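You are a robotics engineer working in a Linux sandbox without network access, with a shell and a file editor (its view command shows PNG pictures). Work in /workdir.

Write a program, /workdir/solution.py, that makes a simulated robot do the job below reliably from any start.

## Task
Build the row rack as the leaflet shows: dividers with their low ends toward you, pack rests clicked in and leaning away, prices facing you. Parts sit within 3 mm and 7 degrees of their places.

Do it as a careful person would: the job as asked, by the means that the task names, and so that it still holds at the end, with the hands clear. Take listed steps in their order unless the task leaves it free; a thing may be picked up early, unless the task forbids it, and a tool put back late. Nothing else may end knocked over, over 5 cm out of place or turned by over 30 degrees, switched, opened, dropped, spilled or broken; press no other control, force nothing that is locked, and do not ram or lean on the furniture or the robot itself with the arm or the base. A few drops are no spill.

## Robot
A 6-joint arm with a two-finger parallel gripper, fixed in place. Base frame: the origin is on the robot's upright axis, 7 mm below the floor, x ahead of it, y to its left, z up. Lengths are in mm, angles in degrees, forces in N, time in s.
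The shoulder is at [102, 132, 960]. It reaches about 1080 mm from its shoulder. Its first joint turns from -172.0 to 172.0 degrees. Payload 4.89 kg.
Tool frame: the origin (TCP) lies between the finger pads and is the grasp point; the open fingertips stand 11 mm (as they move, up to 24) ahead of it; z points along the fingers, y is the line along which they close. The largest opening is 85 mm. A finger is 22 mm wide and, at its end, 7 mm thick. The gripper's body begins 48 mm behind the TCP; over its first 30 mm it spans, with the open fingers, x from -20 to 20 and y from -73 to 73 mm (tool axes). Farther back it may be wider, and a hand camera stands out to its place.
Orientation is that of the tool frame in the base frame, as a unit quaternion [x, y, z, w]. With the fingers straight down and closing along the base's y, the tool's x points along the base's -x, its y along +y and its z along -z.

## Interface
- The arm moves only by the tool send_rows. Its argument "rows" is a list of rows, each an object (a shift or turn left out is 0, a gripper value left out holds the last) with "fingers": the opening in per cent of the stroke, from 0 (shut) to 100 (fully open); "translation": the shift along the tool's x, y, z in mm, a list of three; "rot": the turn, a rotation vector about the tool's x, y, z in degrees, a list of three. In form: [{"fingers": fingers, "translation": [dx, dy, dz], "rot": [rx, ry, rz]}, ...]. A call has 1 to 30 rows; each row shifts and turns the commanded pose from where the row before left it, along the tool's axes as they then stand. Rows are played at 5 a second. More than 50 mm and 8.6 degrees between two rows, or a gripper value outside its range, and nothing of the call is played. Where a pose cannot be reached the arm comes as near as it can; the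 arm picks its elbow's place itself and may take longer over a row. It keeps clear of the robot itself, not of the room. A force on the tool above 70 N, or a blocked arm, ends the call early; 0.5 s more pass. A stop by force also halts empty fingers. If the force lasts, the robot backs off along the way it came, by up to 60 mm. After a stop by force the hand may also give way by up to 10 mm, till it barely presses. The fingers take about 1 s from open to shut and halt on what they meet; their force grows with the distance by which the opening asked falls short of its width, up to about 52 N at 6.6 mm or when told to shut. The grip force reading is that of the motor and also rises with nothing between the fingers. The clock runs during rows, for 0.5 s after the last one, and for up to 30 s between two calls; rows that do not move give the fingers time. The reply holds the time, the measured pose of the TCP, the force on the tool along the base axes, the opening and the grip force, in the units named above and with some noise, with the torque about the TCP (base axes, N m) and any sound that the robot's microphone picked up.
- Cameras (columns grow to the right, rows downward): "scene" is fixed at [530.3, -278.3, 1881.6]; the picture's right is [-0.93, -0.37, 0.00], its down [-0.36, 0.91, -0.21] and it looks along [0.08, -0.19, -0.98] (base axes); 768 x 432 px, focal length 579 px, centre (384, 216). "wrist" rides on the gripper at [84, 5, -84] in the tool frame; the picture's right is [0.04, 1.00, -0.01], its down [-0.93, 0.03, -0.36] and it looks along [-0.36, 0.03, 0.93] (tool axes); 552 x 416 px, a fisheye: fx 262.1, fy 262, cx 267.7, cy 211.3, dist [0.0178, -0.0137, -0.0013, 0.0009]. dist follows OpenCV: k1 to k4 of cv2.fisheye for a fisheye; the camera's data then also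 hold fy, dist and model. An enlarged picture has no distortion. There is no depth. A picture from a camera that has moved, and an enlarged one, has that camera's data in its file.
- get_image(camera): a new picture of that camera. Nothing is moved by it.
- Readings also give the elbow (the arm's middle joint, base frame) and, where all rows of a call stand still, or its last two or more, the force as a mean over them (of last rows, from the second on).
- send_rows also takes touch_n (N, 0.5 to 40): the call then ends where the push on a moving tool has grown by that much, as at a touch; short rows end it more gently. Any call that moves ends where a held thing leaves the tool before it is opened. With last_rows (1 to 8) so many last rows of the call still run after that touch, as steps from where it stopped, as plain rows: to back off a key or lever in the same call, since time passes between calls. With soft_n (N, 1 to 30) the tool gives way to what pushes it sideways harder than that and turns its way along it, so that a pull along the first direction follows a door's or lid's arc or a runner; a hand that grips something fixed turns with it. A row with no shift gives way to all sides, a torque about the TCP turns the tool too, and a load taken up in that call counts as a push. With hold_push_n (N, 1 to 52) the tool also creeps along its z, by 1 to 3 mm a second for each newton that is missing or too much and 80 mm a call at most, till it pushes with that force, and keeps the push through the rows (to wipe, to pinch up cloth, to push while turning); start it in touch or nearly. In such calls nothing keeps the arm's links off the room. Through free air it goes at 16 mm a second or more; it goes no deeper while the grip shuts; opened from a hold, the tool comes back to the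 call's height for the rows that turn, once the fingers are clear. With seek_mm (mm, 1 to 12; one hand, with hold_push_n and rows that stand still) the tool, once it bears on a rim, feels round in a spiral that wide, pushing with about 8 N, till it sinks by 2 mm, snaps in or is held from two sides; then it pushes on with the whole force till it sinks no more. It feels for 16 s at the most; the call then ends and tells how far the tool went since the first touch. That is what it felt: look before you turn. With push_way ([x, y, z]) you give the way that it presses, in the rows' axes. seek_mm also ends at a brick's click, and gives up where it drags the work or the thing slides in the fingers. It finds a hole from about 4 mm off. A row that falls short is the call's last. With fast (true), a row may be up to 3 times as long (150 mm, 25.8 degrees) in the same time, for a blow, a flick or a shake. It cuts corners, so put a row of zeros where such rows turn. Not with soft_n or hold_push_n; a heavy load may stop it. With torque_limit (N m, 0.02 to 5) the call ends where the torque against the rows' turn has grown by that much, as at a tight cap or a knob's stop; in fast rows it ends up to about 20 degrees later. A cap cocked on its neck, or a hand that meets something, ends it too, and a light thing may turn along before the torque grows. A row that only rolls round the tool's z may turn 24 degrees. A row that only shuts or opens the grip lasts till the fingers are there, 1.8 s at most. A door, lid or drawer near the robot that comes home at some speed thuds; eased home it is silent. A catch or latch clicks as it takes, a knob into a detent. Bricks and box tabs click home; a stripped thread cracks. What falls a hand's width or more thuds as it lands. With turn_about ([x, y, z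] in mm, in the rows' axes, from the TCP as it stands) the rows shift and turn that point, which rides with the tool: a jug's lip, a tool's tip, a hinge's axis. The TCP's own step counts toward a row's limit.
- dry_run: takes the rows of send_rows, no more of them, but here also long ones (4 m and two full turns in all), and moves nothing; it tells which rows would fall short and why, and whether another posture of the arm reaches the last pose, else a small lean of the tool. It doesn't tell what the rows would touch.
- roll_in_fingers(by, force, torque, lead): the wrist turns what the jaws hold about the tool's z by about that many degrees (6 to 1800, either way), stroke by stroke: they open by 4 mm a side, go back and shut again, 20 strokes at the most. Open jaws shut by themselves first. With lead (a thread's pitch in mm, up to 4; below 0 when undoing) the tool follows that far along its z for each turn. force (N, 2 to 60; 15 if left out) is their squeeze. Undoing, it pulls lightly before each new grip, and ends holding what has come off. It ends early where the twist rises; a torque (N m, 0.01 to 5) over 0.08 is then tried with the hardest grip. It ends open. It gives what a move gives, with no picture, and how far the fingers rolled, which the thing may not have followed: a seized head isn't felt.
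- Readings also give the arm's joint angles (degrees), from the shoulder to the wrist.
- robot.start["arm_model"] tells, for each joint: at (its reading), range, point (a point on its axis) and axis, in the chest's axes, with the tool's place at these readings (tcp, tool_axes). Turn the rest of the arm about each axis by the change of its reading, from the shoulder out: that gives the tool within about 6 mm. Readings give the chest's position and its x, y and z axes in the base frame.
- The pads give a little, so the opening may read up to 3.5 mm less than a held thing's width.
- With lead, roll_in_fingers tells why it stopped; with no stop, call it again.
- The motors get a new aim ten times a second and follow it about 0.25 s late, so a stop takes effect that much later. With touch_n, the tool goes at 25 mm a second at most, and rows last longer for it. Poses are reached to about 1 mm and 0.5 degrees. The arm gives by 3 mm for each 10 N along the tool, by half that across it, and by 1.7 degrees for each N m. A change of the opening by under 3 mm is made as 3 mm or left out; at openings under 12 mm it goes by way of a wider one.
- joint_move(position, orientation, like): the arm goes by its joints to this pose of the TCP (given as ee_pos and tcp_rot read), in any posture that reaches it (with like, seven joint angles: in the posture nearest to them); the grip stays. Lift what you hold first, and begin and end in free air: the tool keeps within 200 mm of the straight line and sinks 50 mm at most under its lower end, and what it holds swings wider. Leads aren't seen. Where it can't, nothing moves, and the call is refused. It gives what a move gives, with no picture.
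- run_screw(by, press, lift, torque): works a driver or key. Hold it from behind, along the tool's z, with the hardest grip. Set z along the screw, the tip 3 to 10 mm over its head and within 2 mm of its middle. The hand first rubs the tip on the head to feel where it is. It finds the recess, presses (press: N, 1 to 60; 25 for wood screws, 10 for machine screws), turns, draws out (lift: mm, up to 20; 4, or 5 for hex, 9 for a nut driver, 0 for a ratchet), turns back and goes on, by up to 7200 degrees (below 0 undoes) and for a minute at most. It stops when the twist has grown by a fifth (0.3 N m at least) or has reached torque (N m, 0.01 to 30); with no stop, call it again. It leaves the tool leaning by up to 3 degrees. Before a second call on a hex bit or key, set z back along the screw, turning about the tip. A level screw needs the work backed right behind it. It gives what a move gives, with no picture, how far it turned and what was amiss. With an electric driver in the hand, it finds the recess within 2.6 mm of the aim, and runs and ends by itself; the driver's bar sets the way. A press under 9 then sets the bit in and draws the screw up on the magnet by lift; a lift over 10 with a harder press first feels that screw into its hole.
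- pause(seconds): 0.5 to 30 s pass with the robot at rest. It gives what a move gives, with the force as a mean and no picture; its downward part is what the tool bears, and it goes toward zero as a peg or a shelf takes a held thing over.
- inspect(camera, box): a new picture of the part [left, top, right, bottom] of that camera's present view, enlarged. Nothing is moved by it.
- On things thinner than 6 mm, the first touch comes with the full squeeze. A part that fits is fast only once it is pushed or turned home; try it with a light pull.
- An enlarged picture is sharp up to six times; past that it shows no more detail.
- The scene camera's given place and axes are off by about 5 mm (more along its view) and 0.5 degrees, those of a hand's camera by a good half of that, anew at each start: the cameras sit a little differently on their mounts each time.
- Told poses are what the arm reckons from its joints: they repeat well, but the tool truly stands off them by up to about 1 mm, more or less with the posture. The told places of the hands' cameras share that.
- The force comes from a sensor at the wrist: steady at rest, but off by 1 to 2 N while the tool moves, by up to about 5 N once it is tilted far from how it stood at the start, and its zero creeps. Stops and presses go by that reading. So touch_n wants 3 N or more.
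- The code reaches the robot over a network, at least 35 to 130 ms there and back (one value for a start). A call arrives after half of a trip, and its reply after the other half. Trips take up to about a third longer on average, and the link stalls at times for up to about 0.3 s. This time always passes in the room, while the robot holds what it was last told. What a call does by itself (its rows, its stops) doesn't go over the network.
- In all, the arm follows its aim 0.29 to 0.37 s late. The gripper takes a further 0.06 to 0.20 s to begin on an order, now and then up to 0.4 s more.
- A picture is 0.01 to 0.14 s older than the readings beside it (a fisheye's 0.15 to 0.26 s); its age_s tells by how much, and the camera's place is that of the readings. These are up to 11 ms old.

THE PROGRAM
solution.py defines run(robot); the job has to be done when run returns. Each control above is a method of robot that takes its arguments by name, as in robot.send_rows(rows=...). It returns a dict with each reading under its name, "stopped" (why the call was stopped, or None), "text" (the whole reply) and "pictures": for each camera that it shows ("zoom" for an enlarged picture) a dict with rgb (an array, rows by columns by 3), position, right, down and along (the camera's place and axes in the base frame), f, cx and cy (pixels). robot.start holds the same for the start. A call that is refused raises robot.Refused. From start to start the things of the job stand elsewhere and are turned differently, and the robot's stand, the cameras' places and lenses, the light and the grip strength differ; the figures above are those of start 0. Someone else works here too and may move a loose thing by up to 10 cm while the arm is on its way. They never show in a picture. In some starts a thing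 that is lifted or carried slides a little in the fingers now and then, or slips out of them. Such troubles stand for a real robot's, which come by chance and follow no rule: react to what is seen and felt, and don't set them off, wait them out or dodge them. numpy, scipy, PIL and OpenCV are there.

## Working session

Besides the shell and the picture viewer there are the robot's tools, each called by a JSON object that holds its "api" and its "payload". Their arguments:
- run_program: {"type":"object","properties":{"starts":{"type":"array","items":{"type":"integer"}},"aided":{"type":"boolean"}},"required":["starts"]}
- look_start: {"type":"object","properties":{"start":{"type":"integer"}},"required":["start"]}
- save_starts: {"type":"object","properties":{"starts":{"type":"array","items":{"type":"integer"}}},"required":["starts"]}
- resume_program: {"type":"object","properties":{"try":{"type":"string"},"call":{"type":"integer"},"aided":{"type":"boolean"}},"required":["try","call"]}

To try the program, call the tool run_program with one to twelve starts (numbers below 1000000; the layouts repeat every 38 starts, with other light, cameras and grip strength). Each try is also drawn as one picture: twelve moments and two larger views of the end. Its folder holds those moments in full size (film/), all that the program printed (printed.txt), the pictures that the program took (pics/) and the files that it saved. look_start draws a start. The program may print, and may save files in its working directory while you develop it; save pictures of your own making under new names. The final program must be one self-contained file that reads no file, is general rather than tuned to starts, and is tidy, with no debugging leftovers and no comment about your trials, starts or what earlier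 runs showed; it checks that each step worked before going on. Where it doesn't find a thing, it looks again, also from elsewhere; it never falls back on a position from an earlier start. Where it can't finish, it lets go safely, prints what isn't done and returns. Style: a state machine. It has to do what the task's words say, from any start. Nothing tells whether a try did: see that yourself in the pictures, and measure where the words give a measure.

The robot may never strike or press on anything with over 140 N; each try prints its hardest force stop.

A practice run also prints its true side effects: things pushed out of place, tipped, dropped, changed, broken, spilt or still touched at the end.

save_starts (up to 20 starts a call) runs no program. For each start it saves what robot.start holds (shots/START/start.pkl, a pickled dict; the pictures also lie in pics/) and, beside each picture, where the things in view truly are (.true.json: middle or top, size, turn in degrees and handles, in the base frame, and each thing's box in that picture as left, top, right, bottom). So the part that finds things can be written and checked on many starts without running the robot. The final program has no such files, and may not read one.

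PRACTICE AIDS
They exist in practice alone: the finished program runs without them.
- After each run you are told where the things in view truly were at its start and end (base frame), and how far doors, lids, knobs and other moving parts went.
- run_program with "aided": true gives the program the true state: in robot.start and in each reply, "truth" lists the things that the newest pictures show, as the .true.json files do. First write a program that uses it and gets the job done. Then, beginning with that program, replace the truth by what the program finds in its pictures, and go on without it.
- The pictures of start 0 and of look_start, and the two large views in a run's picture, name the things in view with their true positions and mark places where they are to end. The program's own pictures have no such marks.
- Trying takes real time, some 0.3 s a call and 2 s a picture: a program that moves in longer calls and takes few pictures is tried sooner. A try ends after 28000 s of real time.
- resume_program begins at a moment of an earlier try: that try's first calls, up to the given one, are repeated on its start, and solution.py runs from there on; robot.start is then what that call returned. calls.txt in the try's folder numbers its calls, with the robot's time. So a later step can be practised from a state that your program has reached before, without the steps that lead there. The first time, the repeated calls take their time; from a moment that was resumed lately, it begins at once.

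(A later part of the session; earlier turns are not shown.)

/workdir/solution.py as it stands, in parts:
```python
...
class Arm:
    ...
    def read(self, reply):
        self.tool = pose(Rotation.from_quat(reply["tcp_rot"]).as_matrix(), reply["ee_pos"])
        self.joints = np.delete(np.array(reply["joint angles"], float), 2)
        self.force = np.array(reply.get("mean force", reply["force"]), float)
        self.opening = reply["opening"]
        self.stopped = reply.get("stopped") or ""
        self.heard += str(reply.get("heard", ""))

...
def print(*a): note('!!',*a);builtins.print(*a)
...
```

```bash
cd /workdir && cat src/60_survey.py src/65_find.py src/66_clutter.py src/67_track.py
```

```text
# --------------------------------------------------------------------------- the base, the board and the cameras

LEVEL = (6, 6, 3, 0.05, 0.05, 2)   # freedom of a thing that lies flat
WRIST_PLAY, SCENE_PLAY = (3, 3, 5, 0.4, 0.4, 0.4), (5, 5, 10, 0.5, 0.5, 0.5)
OPEN_PADS = Shape([[(across * x, side * (STROKE / 2 + y), z) for across in (-1, 1) for y in (0, 6.75)
                    for x, z in ((9.25, 10), (10.75, 1.25), (10.75, -26.5))] for side in (-1, 1)], spacing=2.0)


def onto_level(view, uv, height):
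    rays = view.rays(uv)
    return view.eye + rays * ((height - view.eye[2]) / rays[..., 2:])


def spot_base(view, builder):
    """The pose of the base, a white oblong with slots, in a scene picture, as if its scale were 1; or None."""
    shape = base_shape(1.0)
    length, width = np.ptp(shape.corners, axis=0)[:2]
    grey = cv2.morphologyEx(view.rgb.min(axis=2), cv2.MORPH_CLOSE, np.ones((5, 5)))
    grey = cv2.morphologyEx(grey, cv2.MORPH_OPEN, cv2.getStructuringElement(cv2.MORPH_ELLIPSE, (15, 15)))
    guesses = []
    for level in range(70, 250, 15):
        for contour in cv2.findContours(np.uint8(grey > level), cv2.RETR_LIST, cv2.CHAIN_APPROX_SIMPLE)[0]:
            if not 2000 < cv2.contourArea(contour) < 40000:
                continue
            flat = np.float32((onto_level(view, contour[:, 0], view.eye[2] - 1000) - view.eye)[:, :2])
            centre, sides, angle = cv2.minAreaRect(flat)
            oblong = abs(min(sides) / max(sides) * length / width - 1) < 0.15
            if oblong and cv2.contourArea(flat) > 0.85 * sides[0] * sides[1]:
                T = shift(*view.eye + np.array([*centre, -1000]) * length / max(sides))
                T = T @ turn(Z * (angle if sides[0] > sides[1] else angle + 90))
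                guesses.append(T if T[:3, 1] @ (T[:3, 3] - builder) > 0 else T @ turn(Z * 180))
    fits = [refine([view], shape, T, (30, 30, 30, 0.1, 0.1, 3), (6, 4, 3, 2), white=True) for T in guesses]
    scores = [support([view], shape, T, white=True) for T in fits]
    return fits[np.argmax(scores)] if fits and max(scores) > 0.45 else None


def sight_base(view, shape, near, radius):
    """The base's edge points (at scale 1) and their pixels, from a fit to this view alone; None without a match."""
    guesses = [shift(*farther * (near[:3, 3] - view.eye)) @ near @ turn(Z * yaw)
               for farther in np.linspace(-1, 1, 21) * radius / 350 for yaw in (-1.5, 0, 1.5)]
    fits = [refine([view], shape, T, (9, 9, 9, 2, 2, 2), (6, 4, 3, 2, 1.5, 1, 0.7), white=True)
            for _, T in search([view], shape, brightness, guesses, disc(radius, 2.5), 2.5, keep=5, count=180)]
    scores = [support([view], shape, T, white=True) for T in fits]
    if max(scores) < 0.73:
        return None
    chosen, _, uv, _ = outline_in(view, shape, fits[np.argmax(scores)], ())
    return view, shape.points[chosen] / shape.scale, uv


def sight_pads(view):
    """The edge points of the open fingers' pads and their pixels in a wrist picture; None without a match."""
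    tool, view.in_front, view.spheres = view.in_front[0].T, [], np.zeros((0, 3))
    fits = [refine([view], OPEN_PADS, tool @ shift(*off), (3, 3, 3, 0.01, 0.01, 0.01), (3, 2, 1.5, 1, 0.7, 0.5))
            for off in grid((-4, 0, 4), [0], range(-9, 10, 3))]
    scores = [support([view], OPEN_PADS, T, slack=0.3) for T in fits]
    if max(scores) < 0.68:
        return None
    chosen, _, uv, _ = outline_in(view, OPEN_PADS, fits[np.argmax(scores)], ())
    return view, apply(tool, OPEN_PADS.points[chosen]), uv


def calibrate(eyes, sightings, pads, base):
    """Fits the base's pose and scale together with the way both cameras sit."""
    wrist, scene = eyes.mounts["wrist"], eyes.mounts["scene"]
    base, sigma = levelled(base), np.array((50, 50, 50, 2, 2, 5, 0.04, *WRIST_PLAY, *SCENE_PLAY))

    def misses(x):
        rows = [x / sigma]
        placed = [(view, apply(base @ twist(x), points * (1 + x[6])), uv)
                  for view, points, uv in filter(None, sightings)]
        for view, points, uv in (*placed, *filter(None, pads)):
            camera = view.told @ twist(x[7:13] if view.mount is wrist else x[13:])
            rows.append(0.4 * (view.project(points, camera) - uv).ravel() / view.magnification(points.mean(axis=0)))
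        return np.concatenate(rows)

    best = least_squares(misses, np.zeros(len(sigma)), x_scale=sigma).x
    if misses(best).std() > 0.25:
        raise Trouble("the pictures of the base do not agree")
    wrist[:], scene[:] = best[7:13], best[13:]
    return base @ twist(best), 1 + best[6]


def place_board(world, views):
    """Finds the board round about the base, which need not lie square or flat on it."""
    board = world.board
    guesses = [board.T @ shift(z=z) @ turn(Z * yaw) for z in (0, -4, -8, -12, -16) for yaw in range(-6, 7)]
    fits = [refine(views, board.shape, T, LEVEL, (4, 3, 2, 1.5, 1), [world.base])
            for _, T in search(views, board.shape, anything, guesses, disc(24, 3), 3, [world.base], 2, 180)]
    board.T = max(fits, key=lambda T: support(views, board.shape, T, [world.base]))


def from_above(world, point, distance, yaw, lean=0):
    """A tool pose with the wrist camera about that far from a point, on the builder's side of the fingers."""
    return pose(world.board.T[:3, :3], point) @ turn(Z * yaw) @ frame(-Y, -Z) @ turn(-Y * lean) @ shift(z=85 - distance)


def survey(mover, eyes, first_yaw):
    """Finds the base and the board, and calibrates the cameras on the base."""
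    base = spot_base(eyes.whole_scene(), mover.kinematics.origin)
    if base is None:
        raise Trouble("the base is not to be seen")
    world = mover.world = World(base, 1.0)
    views = [eyes.zoom("scene", world.base.corners)]
    sightings, pads = [sight_base(views[0], world.base.shape, base, 10)], []
    for yaw, lean, distance in ((0, 18, 320), (80, 0, 280), (-10, 36, 260), (-90, 18, 280)):
        middle, doubt = world.base.middle, 20 if any(sightings[1:]) else 55
        mover.look_at(middle, distance, like=from_above(world, middle, distance, first_yaw + yaw, lean))
        views.append(eyes.zoom("wrist", world.base.corners, doubt))
        sightings = [sighting or sight_base(view, world.base.shape, world.base.T, doubt)
                     for sighting, view in itertools.zip_longest(sightings, views)]
        pads.append(sight_pads(eyes.zoom("wrist", apply(mover.arm.tool, OPEN_PADS.corners), 6)))
        world = mover.world = World(*calibrate(eyes, sightings, pads, world.base.T))
    if not sightings[0] or sightings.count(None) > 1:
        raise Trouble("too few pictures show the base")
    white = apply(world.base.T, grid(range(-140, 141, 7), range(-35, 51, 7), [0]))
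    for tint in eyes.tints.values():
        rgb = np.vstack([view.colours(white[view.shows(white)]) for view in views if view.tint is tint])
        rgb = rgb[rgb.max(axis=1) <= max(245, np.percentile(rgb.max(axis=1), 30))]
        tint *= np.median(rgb / rgb.mean(axis=1, keepdims=True).clip(1), axis=0)
    place_board(world, views)
    return world, views


# --------------------------------------------------------------------------- finding the leaflet and the parts

SEEN, SURE = 0.5, 0.68   # shares of its edges that show where a part may be, and where it surely is
BASELINE = 35.0          # between pictures that are compared for heights
COARSE, FINE = (5, 4, 3, 2, 1.5, 1), (2, 2, 1.5, 1)

Match = collections.namedtuple("Match", "score T views", defaults=(0.0, None, ()))
Relief = collections.namedtuple("Relief", "view points")


def scene_tiles(mover, eyes):
    """Sharp pictures of the whole table from the scene camera, with the arm out of the way."""
    mover.park()
    return [eyes.zoom("scene", apply(mover.world.board.T, block(x, y, 540, 320, [TABLE_TOP])))
            for x in (-200, 340) for y in (-250, 70)]


def relief_round(mover, eyes, spot):
    """A wide wrist picture round a spot, with the points in space that two more from a little aside bring out."""
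    here, triple = mover.arm.aim, [eyes.zoom("wrist", spot + disc(300, 100))]
    for aside in BASELINE * mover.world.board.T[:3, :2].T:
        goals = np.array([shift(*aside) @ here, shift(*-aside) @ here])
        mover.travel(goals[np.argsort(-mover.kinematics.solve(goals)[1])])
        triple.append(eyes.zoom("wrist", spot + disc(300, 100)))
    return Relief(triple[0], triangulate(mover.world, *triple))


def overviews(mover, eyes, yaw):
    """Reliefs that together show all of the table more than once."""
    world, reliefs = mover.world, []
    for row, y in enumerate((-300, -130, 40)):
        for x in range(-300, 501, 200)[::(-1) ** row]:
            spot = world.on_board(x, y, MAT_TOP)[:3, 3]
            with contextlib.suppress(Stuck):
                mover.look_at(spot, 330, like=from_above(world, spot, 330, yaw))
                reliefs.append(relief_round(mover, eyes, spot))
    if len(reliefs) < 9:
        raise Stuck("too little of the table can be looked at")
    return reliefs


def place_leaflet(world, views):
    """Finds the leaflet: the stretch of paper that leans somewhere behind the board."""
    stand, along = world.on_board(*LEAFLET_FOOT) @ turn(X * LEAFLET_SLOPE), np.arange(-500, 500, 2)
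    strip = apply(stand, grid(along, range(25, 45, 4), [0]))
    paper = np.cumsum(resemblance(views, paperiness, strip).reshape(len(along), -1).mean(axis=1) - 0.45)
    right = np.argmax(paper - np.minimum.accumulate(paper))
    left, right = along[np.argmin(paper[:right + 1])], along[right]
    size, T = (right - left) / LEAFLET_SIZE[0], stand @ shift((left + right) / 2)
    if not 0.75 < size < 1.3:
        raise Trouble("the leaflet is not to be seen")
    sheet, cameras = leaflet_shape(LEAFLET_SIZE[0], size, 2), [view.camera for view in views]
    x = fit(views, sheet, lambda v: (T @ twist(v) @ np.diag([*[1 + v[6]] * 3, 1]), cameras),
            (10, 10, 10, 0.3, 0.3, 0.3, 0.03), (20, 16, 12, 9, 6, 4, 3), white=True)
    world.leaflet = Thing(leaflet_shape(LEAFLET_SIZE[0], size * (1 + x[6])), T @ twist(x))


def read_leaflet(world, views):
    """The colours of the fences that the leaflet draws, from left to right."""
    sheet, colours = world.leaflet, []
    to_paper = -34 * sheet.T[:3, 1]
    for spots in DRAWN_FENCES:
        patches = [apply(sheet.T, sheet.shape.scale * (grid(range(-11, 12), range(-8, 9), [0]) + at)) for at in spots]
        inks = [chroma(view.colours(patch)) - chroma(view.colours(patch + to_paper)).mean()
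                for view in views for patch in patches if view.shows(np.vstack([patch, patch + to_paper])).all()]
        colours.append(median_chroma([np.average(ink, weights=np.abs(ink) ** 2 + 1e-9) for ink in inks]))
    if min(map(abs, colours)) < 0.03 or min(abs(np.angle(a / b)) for a, b in itertools.combinations(colours, 2)) < 0.5:
        raise Trouble("the colours on the leaflet can't be told apart")
    return colours


def backdrops(world, views):
    """The colours of the holders' wood and of the table."""
    holders = np.vstack([grid((-9, 9), range(-50, 51, 10), [-1]) + (*at, 0) for at in DIVIDER_HOLDERS])
    table, colours = grid(range(-300, 301, 30), range(-340, -219, 30), [TABLE_TOP]), []
    for points in (apply(world.board.T, world.scale * spots) for spots in (holders, table)):
        tones = np.concatenate([chroma(view.colours(points[view.shows(points)])) for view in views])
        colours.append(median_chroma(tones[np.abs(tones) > 0.18]))
    return colours


def best_of(matches):
    return max(matches, key=lambda match: match.score, default=Match())


def collides(world, part, points):
    """Whether points of a part reach through the table or the leaflet's drawings, or lie where another part is."""
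    distances = {other: other.shape.distance(apply(inverse(other.T), points)) for other in world.things(part)}
    taken = any(distance.clip(0).mean() < 4 for other, distance in distances.items() if other in world.parts)
    heights = points[:, 2] - world.board.T[2, 3]
    return taken or heights.mean() < TABLE_TOP - 6 or np.any((distances[world.leaflet] < -6) & (heights > 15))


def best_match(views, world, part, guesses):
    """How well the pictures bear out the best of some guesses at a part's pose, and that pose made exact."""
    shape, others = part.shape, world.things(part)
    inner = 0.8 * shape.points[::4] + 0.2 * shape.points.mean(axis=0)

    def match(T, reaches):
        near = clearest(views, apply(T, shape.middle), 7)
        T = refine(near, shape, T, (5, 5, 5, 8, 8, 8), reaches, others)
        if collides(world, part, apply(T, inner)):
            return Match(0.0, T, near)
        coloured = ramp(resemblance(near, part.likeness, apply(T, inner), others).mean(), 0, 0.35)
        if part.kind.name != "fence":   # in the shade, grey takes on the colour of what is near
            coloured = max(coloured, 0.88)
        shares = [view.shows(apply(T, part.kind.bulk[::3]) + Z, others).mean() for view in near]
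        twice_in_sight = ramp(sorted([0, 0, *shares])[-2], 0.2, 0.5)
        return Match(support(near, shape, T, others) * coloured * twice_in_sight, T, near)

    best = best_of(match(T, reaches) for T in guesses for reaches in (COARSE, FINE))
    for _ in range(2):
        if 0.3 < best.score < 0.88:   # the fit may have caught an edge next to the right one
            sights = [unit(apply(best.T, shape.middle) - view.eye) for view in best.views[:3]]
            steps = np.vstack([2.5 * best.T[:3, :3].T, 4 * np.array(sights)])
            best = best_of([best, *(match(shift(*step) @ best.T, FINE) for step in (*steps, *-steps))])
    return best


def standing_guesses(views, world, part, spots, yaws):
    """The likeliest upright poses of a plate round about some spots of the board."""
    poses = [world.on_board(0, 0, MAT_TOP + 1.5) @ turn(Z * yaw) for yaw in yaws]
    offsets = world.scale * spots @ world.board.T[:3, :3].T
    views = clearest(views, poses[0][:3, 3] + offsets.mean(axis=0), 10)
    return [T for _, T in search(views, part.shape, part.likeness, poses, offsets, 2, world.things(part), 4)]


def likely_spots(views, world, part, points, count):
    """The middles of those clusters of raised points that are coloured most like a part."""
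    points = points[np.unique(np.round(points / 4), axis=0, return_index=True)[1]]
    weights, spots = 0.05 + resemblance(views, part.likeness, points, world.things(part)), []
    near = KDTree(points).query_ball_point(points, part.shape.radius)
    while len(spots) < count and weights.any():
        cluster = max(near, key=lambda members: weights[members].sum())
        spots.append(np.average(points[cluster], axis=0, weights=weights[cluster]))
        weights[cluster] = 0
    return spots


def lying_guesses(views, world, part, spots, rises):
    """The likeliest poses of a part that lies about some spots, on the ground there or raised off it."""
    offsets = (world.ground(spots) + np.outer(rises, Z)[:, None]).reshape(-1, 3)
    lying = [turn(Z * yaw) @ T for yaw in range(0, 360, 8) for T in part.kind.lying]
    hits = [hit for some in np.array_split(offsets, len(offsets) // 12000 + 1)
            for hit in search(views, part.shape, part.likeness, lying, some, 3, world.things(part), 8)]
    return [T for _, T in sorted(hits, key=lambda hit: -hit[0])[:8]]


def bands(views, world, part, T):
    """The colours across the front of a fence at pose T, and which of them show, in each picture that faces it."""
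    band = apply(T, world.scale * grid(range(-29, 30), [-PLATE / 2], range(20, 26))).reshape(59, -1, 3)
    facing = [view for view in views if unit(part.middle - view.eye) @ T[:3, 1] > 0.2]
    return [(view.colours(band), view.shows(band, world.things(part))) for view in facing]


def label_evidence(fronts):
    """How much more a fence's front shows printed and white than blank and coloured."""
    total = 0.0
    for rgb, shown in fronts:
        tone = np.log(rgb.mean(axis=-1) + 12)
        printed = ramp(np.mean(np.abs(tone[2:] - tone[:-2]) * (shown[2:] & shown[:-2])), 0.035, 0.09)
        total += np.mean(shown * (2 * printed + ramp(np.abs(chroma(rgb)), 0.25, 0.1) - 1.35))
    return total


def figure_evidence(fronts):
    """How much more print a fence's label shows on its right than on its left."""
    total = 0.0
    for rgb, shown in fronts:
        strokes = np.abs(rgb[2:] - rgb[:-2])
        left, right = strokes[:17].mean(), strokes[-17:].mean()
        total += ramp(shown.mean(), 0.85, 1) * (right - left) / (right + left + 1)
    return total


def turn_by_price(views, world, part):
    """Settles which way round and up a fence is: the white label is on its front, the price on the label's right."""
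    round_about, upended = half_turn(Z, part.shape.middle), half_turn(Y, part.shape.middle)
    front, back = (label_evidence(bands(views, world, part, T)) for T in (part.T, part.T @ round_about))
    if front - back + 0.5 * part.price_seen < 0:
        part.T = part.T @ round_about
    upright = figure_evidence(bands(views, world, part, part.T))
    if upright < -0.5:
        part.T = part.T @ upended
    part.price_seen |= abs(upright) > 0.5


def take_stock(views, world, raised):
    """Looks for each part where such parts are laid out; those that aren't seen there keep no pose."""
    def adopt(part, guesses):
        match = best_match(views, world, part, guesses)
        part.T = match.T if match.score > SEEN else None

    rests, dividers, fences = (list(same) for _, same in itertools.groupby(world.parts, lambda part: part.kind))
    for part, at in zip(dividers, DIVIDER_HOLDERS):
        in_slot = [world.on_board(*at, HOLDER_FLOOR) @ turn(Z * yaw) @ turn(X * lean)
                   for yaw in (-90, 90) for lean in (-4, 0, 4)]
        spots = grid(range(-30, 31, 2), range(-24, 25, 2), [0]) + (*at, 0)
        adopt(part, in_slot + standing_guesses(views, world, part, spots, [*range(-111, -68, 3), *range(69, 112, 3)]))
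    for part in fences:
        adopt(part, standing_guesses(views, world, part, grid(range(-170, 171, 2), range(-190, -100, 2), [0]),
                                     range(-24, 25, 3)))
    spots = likely_spots(views, world, rests[0], unexplained(world, raised), 6)
    found = [best_match(views, world, rests[0], lying_guesses(clearest(views, spot, 5), world, rests[0],
                                                              spot + disc(30, 3), (-4, 0, 4, 9, 14))) for spot in spots]
    for part in rests:
        adopt(part, [match.T for match in found if match.score > SEEN])


# --------------------------------------------------------------------------- what else stands on the table

def neighbours(points, among, radius):
    return KDTree(among).query_ball_point(points, radius, return_length=True)


def triangulate(world, first, *others):
    """Points over the table, at the heights at which a picture's detail agrees with pictures from a little apart."""
    def blur(image, sigma):
        return cv2.GaussianBlur(image, (0, 0), sigma)

    heights = world.on_board(0, 0, TABLE_TOP)[2, 3] + np.arange(-12, 180, 3)
    detail, *beside = (blur(view.tone, 1.0) - blur(view.tone, 3.0) for view in (first, *others))
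    square, size = np.float32(first.centre + block(0, 0, 100, 100, [0])[:, :2]), tuple(first.size.tolist())
    best, least, rival, below = np.full((4, *size[::-1]), np.inf, np.float32)
    recent = collections.deque()
    for height in heights:
        cost = 0
        for view, image in zip(others, beside):
            warp = cv2.getPerspectiveTransform(np.float32(view.project(onto_level(first, square, height))), square)
            cost += cv2.transform(np.square(cv2.warpPerspective(image, warp, size) - detail), np.ones((1, 3)))
        cost = blur(cost, 2)
        recent.append(cost)
        if len(recent) > 6:   # the best height's rival is the best of those that are six steps or more off it
            below = np.minimum(below, recent.popleft())
        rival = np.where(cost < least, below, np.where(height - best > 17, np.minimum(rival, cost), rival))
        best[cost < least], least = height, np.minimum(least, cost)
    sure = (least < 0.4 * blur(dot(detail, detail), 2)) & (rival > 2.2 * least + 0.008)
    slope = cv2.morphologyEx(blur(first.tone, 1.0), cv2.MORPH_GRADIENT, np.ones((3, 3))).sum(axis=2)
    sure &= slope > 0.7 * cv2.dilate(slope, np.ones((17, 17)))   # only the edge itself that made the match
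    points = onto_level(first, np.argwhere(sure)[:, ::-1], best[sure, None])
    return points[first.shows(points) & (neighbours(points, points, 7) > 9)]


def unexplained(world, points):
    """The points that stand proud of all known things."""
    return points[Terrain(world.board.T, TABLE_TOP * world.scale, world.things()).above(points, BODY_LEVEL) > 7]


def clutter_in(world, reliefs):
    """Points on unknown things: those that reliefs agree on or few show against the bare table, and any near them."""
    reliefs = [Relief(view, unexplained(world, points)) for view, points in reliefs]
    points = np.vstack([some for _, some in reliefs])
    agreeing = sum(neighbours(points, some, 9) > 2 for _, some in reliefs)
    showing = sum(view.shows(points) for view, _ in reliefs)
    bare = np.concatenate([view.shows(5 * some - 4 * view.eye, world.things()) for view, some in reliefs])
    real = (agreeing > 1 + (showing > 6)) | (bare & (showing < 3))
    for _ in range(3):
        real = neighbours(points, points[real], 18) > 0
    return points[real]


# --------------------------------------------------------------------------- keeping track of things

def views_of(mover, eyes, points, distance, margin, count, **wishes):
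    """Wrist pictures of some points from several sides."""
    views = []
    for _ in range(count):
        mover.look_at((points.min(axis=0) + points.max(axis=0)) / 2, distance, views, **wishes)
        views.append(eyes.zoom("wrist", points, margin))
    return views


def track_host(views, mover, host, radius, least=0.45):
    """Updates the pose of the base or the board, and of what is fitted; tells whether it was seen within a radius."""
    world, white = mover.world, host is mover.world.base
    others = world.things(host) + ([Thing(mover.load.shape, mover.arm.tool @ mover.load.T)] if mover.load else [])
    turned = np.array([host.T @ turn(Z * yaw) for yaw in 1.5 * np.arange(-(radius // 6), radius // 6 + 1)])
    guesses = [guess for off in disc(radius, 24) for guess in search(
        views, host.shape, anything, shift(*off) @ turned, disc(min(radius, 17), 2.5), 2.5, others, 2, 180)]
    guesses = sorted(guesses, key=lambda guess: -guess[0])[:6]
    fits = [refine(views, host.shape, T, (3, 3, 0.05, 0.02, 0.02, 1), (3, 2, 1.5, 1, 0.7), others, white)
            for T in (host.T, *(T for _, T in guesses))]
    scores = [support(views, host.shape, T, others, white) for T in fits]
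    if white and len(views) > 1:   # one end of the base may have got onto something, or off it
        start = fits[np.argmax(scores)]
        tilted = refine(views, host.shape, start, (3, 3, 3, 2, 2, 1), (8, 6, 4, 3, 2, 1.5, 1, 0.7), others, white)
        score = support(views, host.shape, tilted, others, white)
        if score > max(*scores, 0.5) + 0.2:
            fits, scores = [tilted], [score]
    if max(scores) < least:
        return False
    clearly_moved = max(scores) > scores[0] + 0.06   # a picture may show none of the edges that fix it lengthwise
    world.move(host, fits[np.argmax(scores) if clearly_moved else 0])
    return True


def find_hosts(mover, eyes):
    """Finds the board and the base anew after one of them has been moved."""
    world = mover.world
    views = views_of(mover, eyes, world.base.corners, 360, 120, 3)
    for host in (world.board, world.base):
        if not (track_host(views, mover, host, 12, 0.78) or track_host(views, mover, host, 120)):
            raise Lost("the base is no longer to be seen")


def nearby_guesses(views, world, part, T):
    """The likeliest poses of a part near one, or near its look-alikes."""
    middle, guesses = apply(T, part.shape.middle), [T]
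    offsets = np.vstack([disc(16, 2) + Z * rise for rise in (-6, -3, 0, 3, 6)])
    for start in T @ part.kind.look_alikes:
        poses = [turn_about(rotvec, middle) @ start for rotvec in grid((-8, 0, 8), (-8, 0, 8), range(-12, 13, 4))]
        guesses += [T for _, T in search(views, part.shape, part.likeness, poses, offsets, 2, world.things(part), 3)]
    return guesses


def look_closely(mover, eyes, part, guess):
    """Matches a part to pictures from near by, about where it is guessed to be."""
    facing = None if part.kind.name == "pack rest" else -guess[:3, 1]
    views = views_of(mover, eyes, apply(guess, part.shape.corners), 200, 35, 3, facing=facing, but=part)
    return best_match(views, mover.world, part, nearby_guesses(views, mover.world, part, guess))


def tumbled_guesses(views, world, part, spot):
    """The likeliest poses of a part that stands or leans near a spot, in any way."""
    poses = [pose(rotation) @ shift(*-part.shape.middle) for rotation in Rotation.random(3000, 1).as_matrix()]
    poses += [turn(Z * yaw) @ shift(*-part.shape.middle) for yaw in range(0, 360, 8)]
    spots = np.vstack([spot + disc(30, 5) + Z * rise for rise in range(-24, 9, 8)])
    return [T for _, T in search(clearest(views, spot, 3), part.shape, part.likeness, poses, spots, 5,
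                                 world.things(part), 12, 36)]


def candidates(world, part, reliefs, area):
    """The likeliest poses of a lost part in wide pictures of an area."""
    views, chosen = [relief.view for relief in reliefs], []
    raised = unexplained(world, np.vstack([relief.points for relief in reliefs]))
    raised = raised[KDTree(area[:, :2]).query(raised[:, :2])[0] < 100]
    if part.last_spot is not None:   # what stood about while the part was seen elsewhere is something else
        raised = raised[KDTree(world.clutter).query(raised)[0] > 8]
    guesses = [[T] for T in lying_guesses(views, world, part, area, [0])]
    guesses += [tumbled_guesses(views, world, part, spot) for spot in likely_spots(views, world, part, raised, 3)]
    for match in sorted((best_match(views, world, part, some) for some in guesses), key=lambda match: -match.score):
        corners = apply(match.T, part.shape.corners)
        if match.score > 0.7 * SEEN and all(part.shape.distance(apply(inverse(T), corners)).max() > 4 for T in chosen):
            chosen.append(match.T)
    return chosen[:4]


def candidates_near(mover, eyes, part, spot):
    spot, reliefs = mover.world.ground(spot[None])[0], []
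    for _ in range(3):
        mover.look_at(spot, 300, [relief.view for relief in reliefs], like=from_above(mover.world, spot, 300, 0))
        reliefs.append(relief_round(mover, eyes, spot))
    return candidates(mover.world, part, reliefs, spot + disc(170, 3))


def candidates_anywhere(mover, eyes, part):
    table = apply(mover.world.board.T, grid(*(np.arange(low, high, 3) for low, high in zip(*TABLE)), [TABLE_TOP]))
    table = table[~mover.world.leaflet.hides(eyes.scene_camera[:3, 3], table)]
    return candidates(mover.world, part, overviews(mover, eyes, 5 * part.tries), table)
```

```bash
cd /workdir && cat src/*.py > solution.py && python -c "
import ast;ast.parse(open('solution.py').read());import solution;print('ok')" && python -m pyflakes solution.py 2>&1 | head; grep -nE "open\(|pickle|import time|start [0-9]|trial" solution.py; wc solution.py; md5sum solution.py
```

```text
ok
python3.13: No module named pyflakes
  2327  14992 119289 solution.py
70a52910671e947a859e81ecf915dff6  solution.py
```

{"api": "run_program", "payload": {"starts": [228000,228001,228002,228003,228004,228005,228006,228007,228008,228009,228010,228011]}}

```text
start 228000: the program ran to its end; ended at 1057 s after 706 calls; force stops 0; side effects: none; picture: runs/048_start228000/film.png
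truly, at the start (base frame, mm): row divider middle [820.0, -406.0, 793.0], turned 123.0 degrees; row divider middle [781.0, -432.0, 793.0], turned 123.0 degrees; row divider middle [435.0, -659.0, 793.0], turned 123.0 degrees; row divider middle [396.0, -685.0, 793.0], turned 123.0 degrees; price fence middle [566.0, -453.0, 777.0], turned 43.0 degrees; price fence middle [466.0, -543.0, 780.0], turned 33.0 degrees; price fence middle [662.0, -414.0, 780.0], turned 33.0 degrees; pack rest middle [973.0, -484.0, 754.0], turned 90.0 degrees; pack rest middle [477.0, -850.0, 759.0], turned 20.0 degrees; pack rest middle [346.0, -770.0, 754.0], turned 134.0 degrees; yellow t-shirt middle [309.0, -913.0, 784.0], its own corners (two of the hem, then the upper outer ends) [[271.0, -838.0, 748.0], [336.0, -904.0, 748.0], [233.0, -982.0, 748.0], [339.0, -824.0, 748.0]], the middle of its top edge [300.0, -1024.0, 754.0], 17% lying open
truly, at the end (base frame, mm): row divider middle [767.0, -514.0, 797.0], turned -56.0 degrees; row divider middle [682.0, -572.0, 797.0], turned -56.0 degrees; row divider middle [517.0, -682.0, 797.0], turned -56.0 degrees; row divider middle [599.0, -627.0, 797.0], turned -56.0 degrees; price fence middle [693.0, -497.0, 783.0], turned -146.0 degrees; price fence middle [611.0, -553.0, 783.0], turned -146.0 degrees; price fence middle [528.0, -608.0, 783.0], turned -146.0 degrees; pack rest middle [567.0, -667.0, 801.0], turned -146.0 degrees; pack rest middle [733.0, -555.0, 801.0], turned -147.0 degrees; pack rest middle [650.0, -611.0, 801.0], turned -146.0 degrees
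The rack is built.

start 228001: the program ran to its end; ended at 1758 s after 871 calls; force stops 0; side effects: none; picture: runs/048_start228001/film.png
truly, at the start (base frame, mm): row divider middle [682.0, 379.0, 792.0], turned -7.0 degrees; row divider middle [676.0, 331.0, 792.0], turned 173.0 degrees; row divider middle [624.0, -95.0, 792.0], turned 173.0 degrees; row divider middle [618.0, -143.0, 792.0], turned 173.0 degrees; price fence middle [553.0, 7.0, 778.0], turned 83.0 degrees; price fence middle [557.0, 252.0, 775.0], turned 98.0 degrees; price fence middle [568.0, 128.0, 778.0], turned 83.0 degrees; pack rest middle [894.0, 386.0, 751.0], turned 176.0 degrees; pack rest middle [800.0, -166.0, 758.0], turned 120.0 degrees; pack rest middle [476.0, -143.0, 756.0], turned 44.0 degrees; row rack parts board middle [679.0, 114.0, 757.0], turned -97.0 degrees
truly, at the end (base frame, mm): row divider middle [736.0, 264.0, 796.0], turned -7.0 degrees; row divider middle [722.0, 158.0, 796.0], turned -7.0 degrees; row divider middle [697.0, -44.0, 796.0], turned -7.0 degrees; row divider middle [710.0, 57.0, 796.0], turned -7.0 degrees; price fence middle [673.0, 219.0, 782.0], turned -97.0 degrees; price fence middle [661.0, 115.0, 782.0], turned -97.0 degrees; price fence middle [647.0, 13.0, 782.0], turned -97.0 degrees; pack rest middle [732.0, 107.0, 801.0], turned -97.0 degrees; pack rest middle [745.0, 209.0, 801.0], turned -97.0 degrees; pack rest middle [719.0, 4.0, 801.0], turned -96.0 degrees; row rack parts board middle [679.0, 114.0, 757.0], turned -97.0 degrees; yellow t-shirt middle [738.0, -348.0, 781.0], its own corners (two of the hem, then the upper outer ends) [[656.0, -328.0, 746.0], [749.0, -321.0, 746.0], [742.0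, -451.0, 745.0], [690.0, -267.0, 746.0]], the middle of its top edge [817.0, -427.0, 751.0], 17% lying open; row rack base middle [713.0, 109.0, 762.0], turned -97.0 degrees
TAKE: the pack rest is no longer where it was
PLAN: there is no way to take the pack rest home
The rack is built.

start 228002: the program ran to its end; ended at 4007 s after 2075 calls; force stops 0; side effects: none; picture: runs/048_start228002/film.png
truly, at the start (base frame, mm): row divider middle [922.0, -135.0, 786.0], turned 133.0 degrees; row divider middle [888.0, -166.0, 786.0], turned 133.0 degrees; row divider middle [591.0, -444.0, 786.0], turned 133.0 degrees; row divider middle [557.0, -475.0, 786.0], turned 133.0 degrees; price fence middle [617.0, -330.0, 770.0], turned -137.0 degrees; price fence middle [677.0, -235.0, 770.0], turned -140.0 degrees; price fence middle [760.0, -158.0, 770.0], turned 45.0 degrees; pack rest middle [968.0, -277.0, 762.0], turned 127.0 degrees; pack rest middle [843.0, -431.0, 754.0], turned -137.0 degrees; pack rest middle [339.0, -527.0, 747.0], turned 132.0 degrees; yellow t-shirt middle [411.0, -806.0, 778.0], its own corners (two of the hem, then the upper outer ends) [[361.0, -738.0, 742.0], [436.0, -792.0, 742.0], [348.0, -887.0, 742.0], [426.0, -713.0, 742.0]], the middle of its top edge [421.0, -917.0, 748.0], 17% lying open; thumb nut middle [500.0, -534.0, 747.0], turned 174.0 degrees
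truly, at the end (base frame, mm): row divider middle [915.0, -280.0, 790.0], turned -47.0 degrees; row divider middle [845.0, -344.0, 790.0], turned -47.0 degrees; row divider middle [772.0, -411.0, 790.0], turned -47.0 degrees; row divider middle [701.0, -476.0, 790.0], turned -47.0 degrees; price fence middle [644.0, -321.0, 759.0], turned -137.0 degrees; price fence middle [772.0, -339.0, 777.0], turned -137.0 degrees; price fence middle [700.0, -405.0, 777.0], turned -137.0 degrees; pack rest middle [746.0, -456.0, 794.0], turned -137.0 degrees; pack rest middle [891.0, -323.0, 794.0], turned -137.0 degrees; pack rest middle [818.0, -389.0, 794.0], turned -137.0 degrees; glue shelf middle [367.0, -216.0, 751.0], turned -152.0 degrees; thumb nut middle [500.0, -534.0, 747.0], turned 174.0 degrees
PUT: the part slipped out of the fingers
PUT: the part slipped out of the fingers
Not fitted: fence

start 228003: the program ran to its end; ended at 1347 s after 814 calls; force stops 0; side effects: none; picture: runs/048_start228003/film.png
truly, at the start (base frame, mm): row divider middle [820.0, -192.0, 782.0], turned 130.0 degrees; row divider middle [783.0, -224.0, 782.0], turned 130.0 degrees; row divider middle [449.0, -508.0, 782.0], turned 130.0 degrees; row divider middle [412.0, -541.0, 782.0], turned 130.0 degrees; price fence middle [561.0, -302.0, 768.0], turned 40.0 degrees; price fence middle [467.0, -383.0, 768.0], turned 40.0 degrees; price fence middle [656.0, -221.0, 768.0], turned 40.0 degrees; pack rest middle [938.0, -242.0, 746.0], turned 107.0 degrees; pack rest middle [503.0, -668.0, 749.0], turned -102.0 degrees; pack rest middle [376.0, -594.0, 740.0], turned 45.0 degrees
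truly, at the end (base frame, mm): row divider middle [782.0, -315.0, 786.0], turned -50.0 degrees; row divider middle [701.0, -385.0, 786.0], turned -49.0 degrees; row divider middle [540.0, -521.0, 786.0], turned -49.0 degrees; row divider middle [622.0, -452.0, 786.0], turned -50.0 degrees; price fence middle [703.0, -307.0, 772.0], turned -139.0 degrees; price fence middle [622.0, -374.0, 772.0], turned -140.0 degrees; price fence middle [543.0, -444.0, 772.0], turned -139.0 degrees; pack rest middle [751.0, -362.0, 791.0], turned -139.0 degrees; pack rest middle [671.0, -431.0, 791.0], turned -139.0 degrees; pack rest middle [591.0, -499.0, 791.0], turned -139.0 degrees
TAKE: there is no clear way for the arm
The rack is built.

start 228004: the program ran to its end; ended at 968 s after 689 calls; force stops 0; side effects: none; picture: runs/048_start228004/film.png
truly, at the start (base frame, mm): row divider middle [722.0, 314.0, 796.0], turned 166.0 degrees; row divider middle [711.0, 268.0, 796.0], turned 166.0 degrees; row divider middle [609.0, -139.0, 796.0], turned 166.0 degrees; row divider middle [598.0, -185.0, 796.0], turned 166.0 degrees; price fence middle [581.0, 84.0, 782.0], turned 76.0 degrees; price fence middle [552.0, -32.0, 782.0], turned 76.0 degrees; price fence middle [610.0, 199.0, 782.0], turned 76.0 degrees; pack rest middle [815.0, 351.0, 761.0], turned -156.0 degrees; pack rest middle [675.0, -209.0, 764.0], turned 158.0 degrees; pack rest middle [514.0, -234.0, 756.0], turned -95.0 degrees; yellow t-shirt middle [689.0, -409.0, 786.0], its own corners (two of the hem, then the upper outer ends) [[610.0, -379.0, 750.0], [703.0, -384.0, 750.0], [681.0, -511.0, 750.0], [651.0, -322.0, 750.0]], the middle of its top edge [758.0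, -497.0, 756.0], 17% lying open
truly, at the end (base frame, mm): row divider middle [762.0, 196.0, 800.0], turned -14.0 degrees; row divider middle [737.0, 96.0, 800.0], turned -14.0 degrees; row divider middle [688.0, -98.0, 800.0], turned -15.0 degrees; row divider middle [713.0, 0.0, 800.0], turned -15.0 degrees; price fence middle [696.0, 160.0, 786.0], turned -104.0 degrees; price fence middle [671.0, 62.0, 786.0], turned -105.0 degrees; price fence middle [646.0, -36.0, 786.0], turned -104.0 degrees; pack rest middle [740.0, 45.0, 804.0], turned -104.0 degrees; pack rest middle [765.0, 143.0, 804.0], turned -105.0 degrees; pack rest middle [715.0, -53.0, 804.0], turned -104.0 degrees
The rack is built.

start 228005: the program ran to its end; ended at 1144 s after 751 calls; force stops 0; side effects: none; picture: runs/048_start228005/film.png
truly, at the start (base frame, mm): row divider middle [681.0, -285.0, 780.0], turned 130.0 degrees; row divider middle [645.0, -316.0, 780.0], turned -50.0 degrees; row divider middle [334.0, -581.0, 780.0], turned 130.0 degrees; row divider middle [299.0, -611.0, 780.0], turned 130.0 degrees; price fence middle [367.0, -466.0, 763.0], turned -139.0 degrees; price fence middle [421.0, -377.0, 763.0], turned -134.0 degrees; price fence middle [527.0, -313.0, 766.0], turned 40.0 degrees; pack rest middle [788.0, -304.0, 744.0], turned 115.0 degrees; pack rest middle [450.0, -683.0, 749.0], turned 142.0 degrees; pack rest middle [185.0, -589.0, 740.0], turned -113.0 degrees
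truly, at the end (base frame, mm): row divider middle [642.0, -398.0, 783.0], turned -49.0 degrees; row divider middle [568.0, -463.0, 783.0], turned -49.0 degrees; row divider middle [419.0, -593.0, 783.0], turned -49.0 degrees; row divider middle [491.0, -529.0, 783.0], turned -49.0 degrees; price fence middle [568.0, -391.0, 770.0], turned -139.0 degrees; price fence middle [494.0, -456.0, 770.0], turned -139.0 degrees; price fence middle [420.0, -520.0, 770.0], turned -139.0 degrees; pack rest middle [614.0, -442.0, 788.0], turned -137.0 degrees; pack rest middle [465.0, -572.0, 788.0], turned -139.0 degrees; pack rest middle [540.0, -507.0, 788.0], turned -139.0 degrees; row rack parts board middle [508.0, -469.0, 746.0], turned -140.0 degrees
PUT: the part slipped out of the fingers
The rack is built.

start 228006: the program ran to its end; ended at 994 s after 682 calls; force stops 0; side effects: none; picture: runs/048_start228006/film.png
truly, at the start (base frame, mm): row divider middle [769.0, -342.0, 788.0], turned 131.0 degrees; row divider middle [734.0, -372.0, 788.0], turned 131.0 degrees; row divider middle [426.0, -638.0, 788.0], turned 131.0 degrees; row divider middle [391.0, -668.0, 788.0], turned 131.0 degrees; price fence middle [441.0, -521.0, 775.0], turned -139.0 degrees; price fence middle [529.0, -445.0, 775.0], turned -139.0 degrees; price fence middle [616.0, -370.0, 775.0], turned 41.0 degrees; pack rest middle [854.0, -377.0, 755.0], turned -45.0 degrees; pack rest middle [490.0, -830.0, 754.0], turned -100.0 degrees; pack rest middle [265.0, -645.0, 749.0], turned 75.0 degrees; row rack parts board middle [598.0, -526.0, 754.0], turned -139.0 degrees; row rack base middle [619.0, -550.0, 759.0], turned -139.0 degrees
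truly, at the end (base frame, mm): row divider middle [732.0, -459.0, 792.0], turned -49.0 degrees; row divider middle [659.0, -521.0, 792.0], turned -49.0 degrees; row divider middle [511.0, -648.0, 792.0], turned -49.0 degrees; row divider middle [584.0, -585.0, 792.0], turned -49.0 degrees; price fence middle [661.0, -449.0, 778.0], turned -139.0 degrees; price fence middle [586.0, -512.0, 778.0], turned -139.0 degrees; price fence middle [512.0, -576.0, 778.0], turned -139.0 degrees; pack rest middle [557.0, -628.0, 796.0], turned -140.0 degrees; pack rest middle [631.0, -564.0, 796.0], turned -140.0 degrees; pack rest middle [706.0, -501.0, 796.0], turned -140.0 degrees
SURVEY: the pictures of the base do not agree
The rack is built.

start 228007: the program ran to its end; ended at 2047 s after 1346 calls; force stops 0; side effects: ct shelf was pushed out of place; picture: runs/048_start228007/film.png
truly, at the start (base frame, mm): row divider middle [805.0, -46.0, 791.0], turned -36.0 degrees; row divider middle [777.0, -84.0, 791.0], turned -36.0 degrees; row divider middle [528.0, -433.0, 791.0], turned -36.0 degrees; row divider middle [500.0, -470.0, 791.0], turned -36.0 degrees; price fence middle [586.0, -209.0, 777.0], turned -126.0 degrees; price fence middle [514.0, -307.0, 777.0], turned -126.0 degrees; price fence middle [703.0, -110.0, 754.0], turned -126.0 degrees; pack rest middle [968.0, -84.0, 755.0], turned -76.0 degrees; pack rest middle [654.0, -600.0, 754.0], turned 153.0 degrees; pack rest middle [433.0, -511.0, 750.0], turned -131.0 degrees; stand plinth middle [586.0, 20.0, 812.0], turned 52.0 degrees; glue shelf middle [581.0, -277.0, 787.0], turned -128.0 degrees
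truly, at the end (base frame, mm): row divider middle [826.0, -184.0, 795.0], turned -34.0 degrees; row divider middle [767.0, -271.0, 795.0], turned -34.0 degrees; row divider middle [652.0, -442.0, 795.0], turned -34.0 degrees; row divider middle [710.0, -356.0, 795.0], turned -34.0 degrees; price fence middle [751.0, -198.0, 781.0], turned -124.0 degrees; price fence middle [693.0, -283.0, 781.0], turned -124.0 degrees; price fence middle [635.0, -369.0, 781.0], turned -124.0 degrees; pack rest middle [752.0, -323.0, 800.0], turned -124.0 degrees; pack rest middle [694.0, -408.0, 800.0], turned -125.0 degrees; pack rest middle [810.0, -237.0, 800.0], turned -124.0 degrees; stand plinth middle [586.0, 20.0, 812.0], turned 52.0 degrees; glue shelf middle [588.0, -275.0, 771.0], turned -126.0 degrees
PUT: the part slipped out of the fingers
TAKE: the fingers did not close on the part
TAKE: the part is stuck
TAKE: the fence is no longer where it was
TAKE: the fingers did not close on the part
PLAN: there is no way to take the fence home
PLAN: there is no way to take the fence home
PLAN: there is no way to take the fence home
PUT: the fence did not go in
PLAN: there is no way to take the fence home
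TAKE: the fingers did not close on the part
PLAN: there is no way to take the fence home
PLAN: there is no way to take the fence home
Not fitted: fence

start 228008: the program ran to its end; ended at 1513 s after 882 calls; force stops 0; side effects: none; picture: runs/048_start228008/film.png
truly, at the start (base frame, mm): row divider middle [642.0, 459.0, 783.0], turned 2.0 degrees; row divider middle [643.0, 411.0, 783.0], turned -178.0 degrees; row divider middle [655.0, -6.0, 783.0], turned -178.0 degrees; row divider middle [656.0, -53.0, 783.0], turned -178.0 degrees; price fence middle [569.0, 201.0, 769.0], turned 92.0 degrees; price fence middle [557.0, 77.0, 766.0], turned 94.0 degrees; price fence middle [548.0, 311.0, 766.0], turned 92.0 degrees; pack rest middle [699.0, 524.0, 748.0], turned 125.0 degrees; pack rest middle [753.0, -102.0, 748.0], turned -88.0 degrees; pack rest middle [525.0, -90.0, 747.0], turned -161.0 degrees; row rack parts board middle [678.0, 204.0, 748.0], turned -88.0 degrees; row rack base middle [711.0, 205.0, 753.0], turned -88.0 degrees
truly, at the end (base frame, mm): row divider middle [709.0, 355.0, 787.0], turned 2.0 degrees; row divider middle [712.0, 253.0, 787.0], turned 2.0 degrees; row divider middle [718.0, 54.0, 787.0], turned 2.0 degrees; row divider middle [715.0, 154.0, 787.0], turned 1.0 degrees; price fence middle [657.0, 303.0, 773.0], turned -88.0 degrees; price fence middle [659.0, 203.0, 773.0], turned -88.0 degrees; price fence middle [662.0, 102.0, 773.0], turned -88.0 degrees; pack rest middle [726.0, 305.0, 791.0], turned -88.0 degrees; pack rest middle [729.0, 205.0, 791.0], turned -89.0 degrees; pack rest middle [732.0, 105.0, 791.0], turned -88.0 degrees; stand pillar middle [571.0, -244.0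, 745.0], turned -176.0 degrees; row rack parts board middle [677.0, 204.0, 748.0], turned -88.0 degrees; yellow t-shirt middle [805.0, -245.0, 773.0], its own corners (two of the hem, then the upper outer ends) [[720.0, -237.0, 738.0], [811.0, -217.0, 738.0], [824.0, -346.0, 737.0], [745.0, -172.0, 737.0]], the middle of its top edge [894.0, -311.0, 743.0], 17% lying open; row rack base middle [710.0, 204.0, 753.0], turned -88.0 degrees
PUT: the part slipped out of the fingers
PUT: the part slipped out of the fingers
PUT: the fence did not go in
The rack is built.

start 228009: the program ran to its end; ended at 1071 s after 685 calls; force stops 0; side effects: none; picture: runs/048_start228009/film.png
truly, at the start (base frame, mm): row divider middle [920.0, -329.0, 792.0], turned 122.0 degrees; row divider middle [879.0, -354.0, 792.0], turned 122.0 degrees; row divider middle [509.0, -581.0, 792.0], turned 122.0 degrees; row divider middle [467.0, -607.0, 792.0], turned 122.0 degrees; price fence middle [650.0, -397.0, 777.0], turned 32.0 degrees; price fence middle [545.0, -461.0, 777.0], turned 32.0 degrees; price fence middle [755.0, -332.0, 777.0], turned 32.0 degrees; pack rest middle [959.0, -499.0, 759.0], turned 92.0 degrees; pack rest middle [510.0, -758.0, 757.0], turned -81.0 degrees; pack rest middle [203.0, -734.0, 750.0], turned -50.0 degrees; glue shelf middle [290.0, -530.0, 752.0], turned 116.0 degrees; stand pillar middle [519.0, -223.0, 752.0], turned -136.0 degrees; row rack parts board middle [709.0, -493.0, 756.0], turned -148.0 degrees; row rack base middle [727.0, -522.0, 761.0], turned -148.0 degrees
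truly, at the end (base frame, mm): row divider middle [774.0, -498.0, 796.0], turned -58.0 degrees; row divider middle [685.0, -553.0, 796.0], turned -58.0 degrees; row divider middle [863.0, -444.0, 796.0], turned -59.0 degrees; row divider middle [596.0, -608.0, 796.0], turned -59.0 degrees; price fence middle [789.0, -422.0, 781.0], turned -148.0 degrees; price fence middle [700.0, -478.0, 781.0], turned -148.0 degrees; price fence middle [611.0, -532.0, 781.0], turned -149.0 degrees; pack rest middle [827.0, -484.0, 800.0], turned -149.0 degrees; pack rest middle [738.0, -539.0, 800.0], turned -149.0 degrees; pack rest middle [649.0, -594.0, 800.0], turned -148.0 degrees; glue shelf middle [290.0, -530.0, 752.0], turned 116.0 degrees; stand pillar middle [519.0, -223.0, 752.0], turned -136.0 degrees
PUT: the part slipped out of the fingers
PUT: the divider did not go in
PUT: the fence did not go in
The rack is built.

start 228010: the program ran to its end; ended at 1310 s after 843 calls; force stops 0; side effects: none; picture: runs/048_start228010/film.png
truly, at the start (base frame, mm): row divider middle [691.0, -380.0, 785.0], turned 124.0 degrees; row divider middle [651.0, -406.0, 785.0], turned -56.0 degrees; row divider middle [302.0, -641.0, 785.0], turned 124.0 degrees; row divider middle [262.0, -668.0, 785.0], turned 124.0 degrees; price fence middle [332.0, -523.0, 771.0], turned -146.0 degrees; price fence middle [530.0, -390.0, 771.0], turned 34.0 degrees; price fence middle [415.0, -449.0, 768.0], turned 34.0 degrees; pack rest middle [801.0, -427.0, 745.0], turned -132.0 degrees; pack rest middle [309.0, -794.0, 753.0], turned 75.0 degrees; pack rest middle [209.0, -691.0, 749.0], turned 72.0 degrees; row rack parts board middle [493.0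, -548.0, 750.0], turned -146.0 degrees; row rack base middle [511.0, -575.0, 755.0], turned -146.0 degrees
truly, at the end (base frame, mm): row divider middle [559.0, -550.0, 789.0], turned -56.0 degrees; row divider middle [642.0, -495.0, 789.0], turned -57.0 degrees; row divider middle [473.0, -607.0, 789.0], turned -56.0 degrees; row divider middle [390.0, -662.0, 789.0], turned -56.0 degrees; price fence middle [569.0, -476.0, 775.0], turned -146.0 degrees; price fence middle [485.0, -532.0, 775.0], turned -146.0 degrees; price fence middle [400.0, -589.0, 775.0], turned -146.0 degrees; pack rest middle [608.0, -535.0, 793.0], turned -146.0 degrees; pack rest middle [523.0, -591.0, 793.0], turned -146.0 degrees; pack rest middle [439.0, -647.0, 793.0], turned -146.0 degrees; row rack parts board middle [493.0, -548.0, 750.0], turned -146.0 degrees
PUT: the divider did not go in
PUT: the divider did not go in
PUT: the part slipped out of the fingers
The rack is built.

start 228011: the program ran to its end; ended at 974 s after 662 calls; force stops 0; side effects: none; picture: runs/048_start228011/film.png
truly, at the start (base frame, mm): row divider middle [800.0, -312.0, 783.0], turned -44.0 degrees; row divider middle [767.0, -346.0, 783.0], turned -44.0 degrees; row divider middle [474.0, -648.0, 783.0], turned -44.0 degrees; row divider middle [440.0, -682.0, 783.0], turned -44.0 degrees; price fence middle [562.0, -440.0, 769.0], turned -134.0 degrees; price fence middle [478.0, -525.0, 769.0], turned -134.0 degrees; price fence middle [645.0, -355.0, 769.0], turned -134.0 degrees; pack rest middle [967.0, -380.0, 742.0], turned 56.0 degrees; pack rest middle [540.0, -816.0, 750.0], turned -44.0 degrees; pack rest middle [322.0, -674.0, 742.0],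 turned 2.0 degrees
truly, at the end (base frame, mm): row divider middle [771.0, -430.0, 790.0], turned -44.0 degrees; row divider middle [701.0, -501.0, 795.0], turned -44.0 degrees; row divider middle [560.0, -646.0, 806.0], turned -44.0 degrees; row divider middle [630.0, -575.0, 800.0], turned -44.0 degrees; price fence middle [695.0, -429.0, 775.0], turned -134.0 degrees; price fence middle [625.0, -501.0, 780.0], turned -134.0 degrees; price fence middle [554.0, -574.0, 785.0], turned -134.0 degrees; pack rest middle [676.0, -549.0, 803.0], turned -134.0 degrees; pack rest middle [605.0, -622.0, 809.0], turned -135.0 degrees; pack rest middle [746.0, -477.0, 798.0], turned -134.0 degrees; stand pillar middle [485.0, -612.0, 753.0], turned -117.0 degrees
The rack is built.
```

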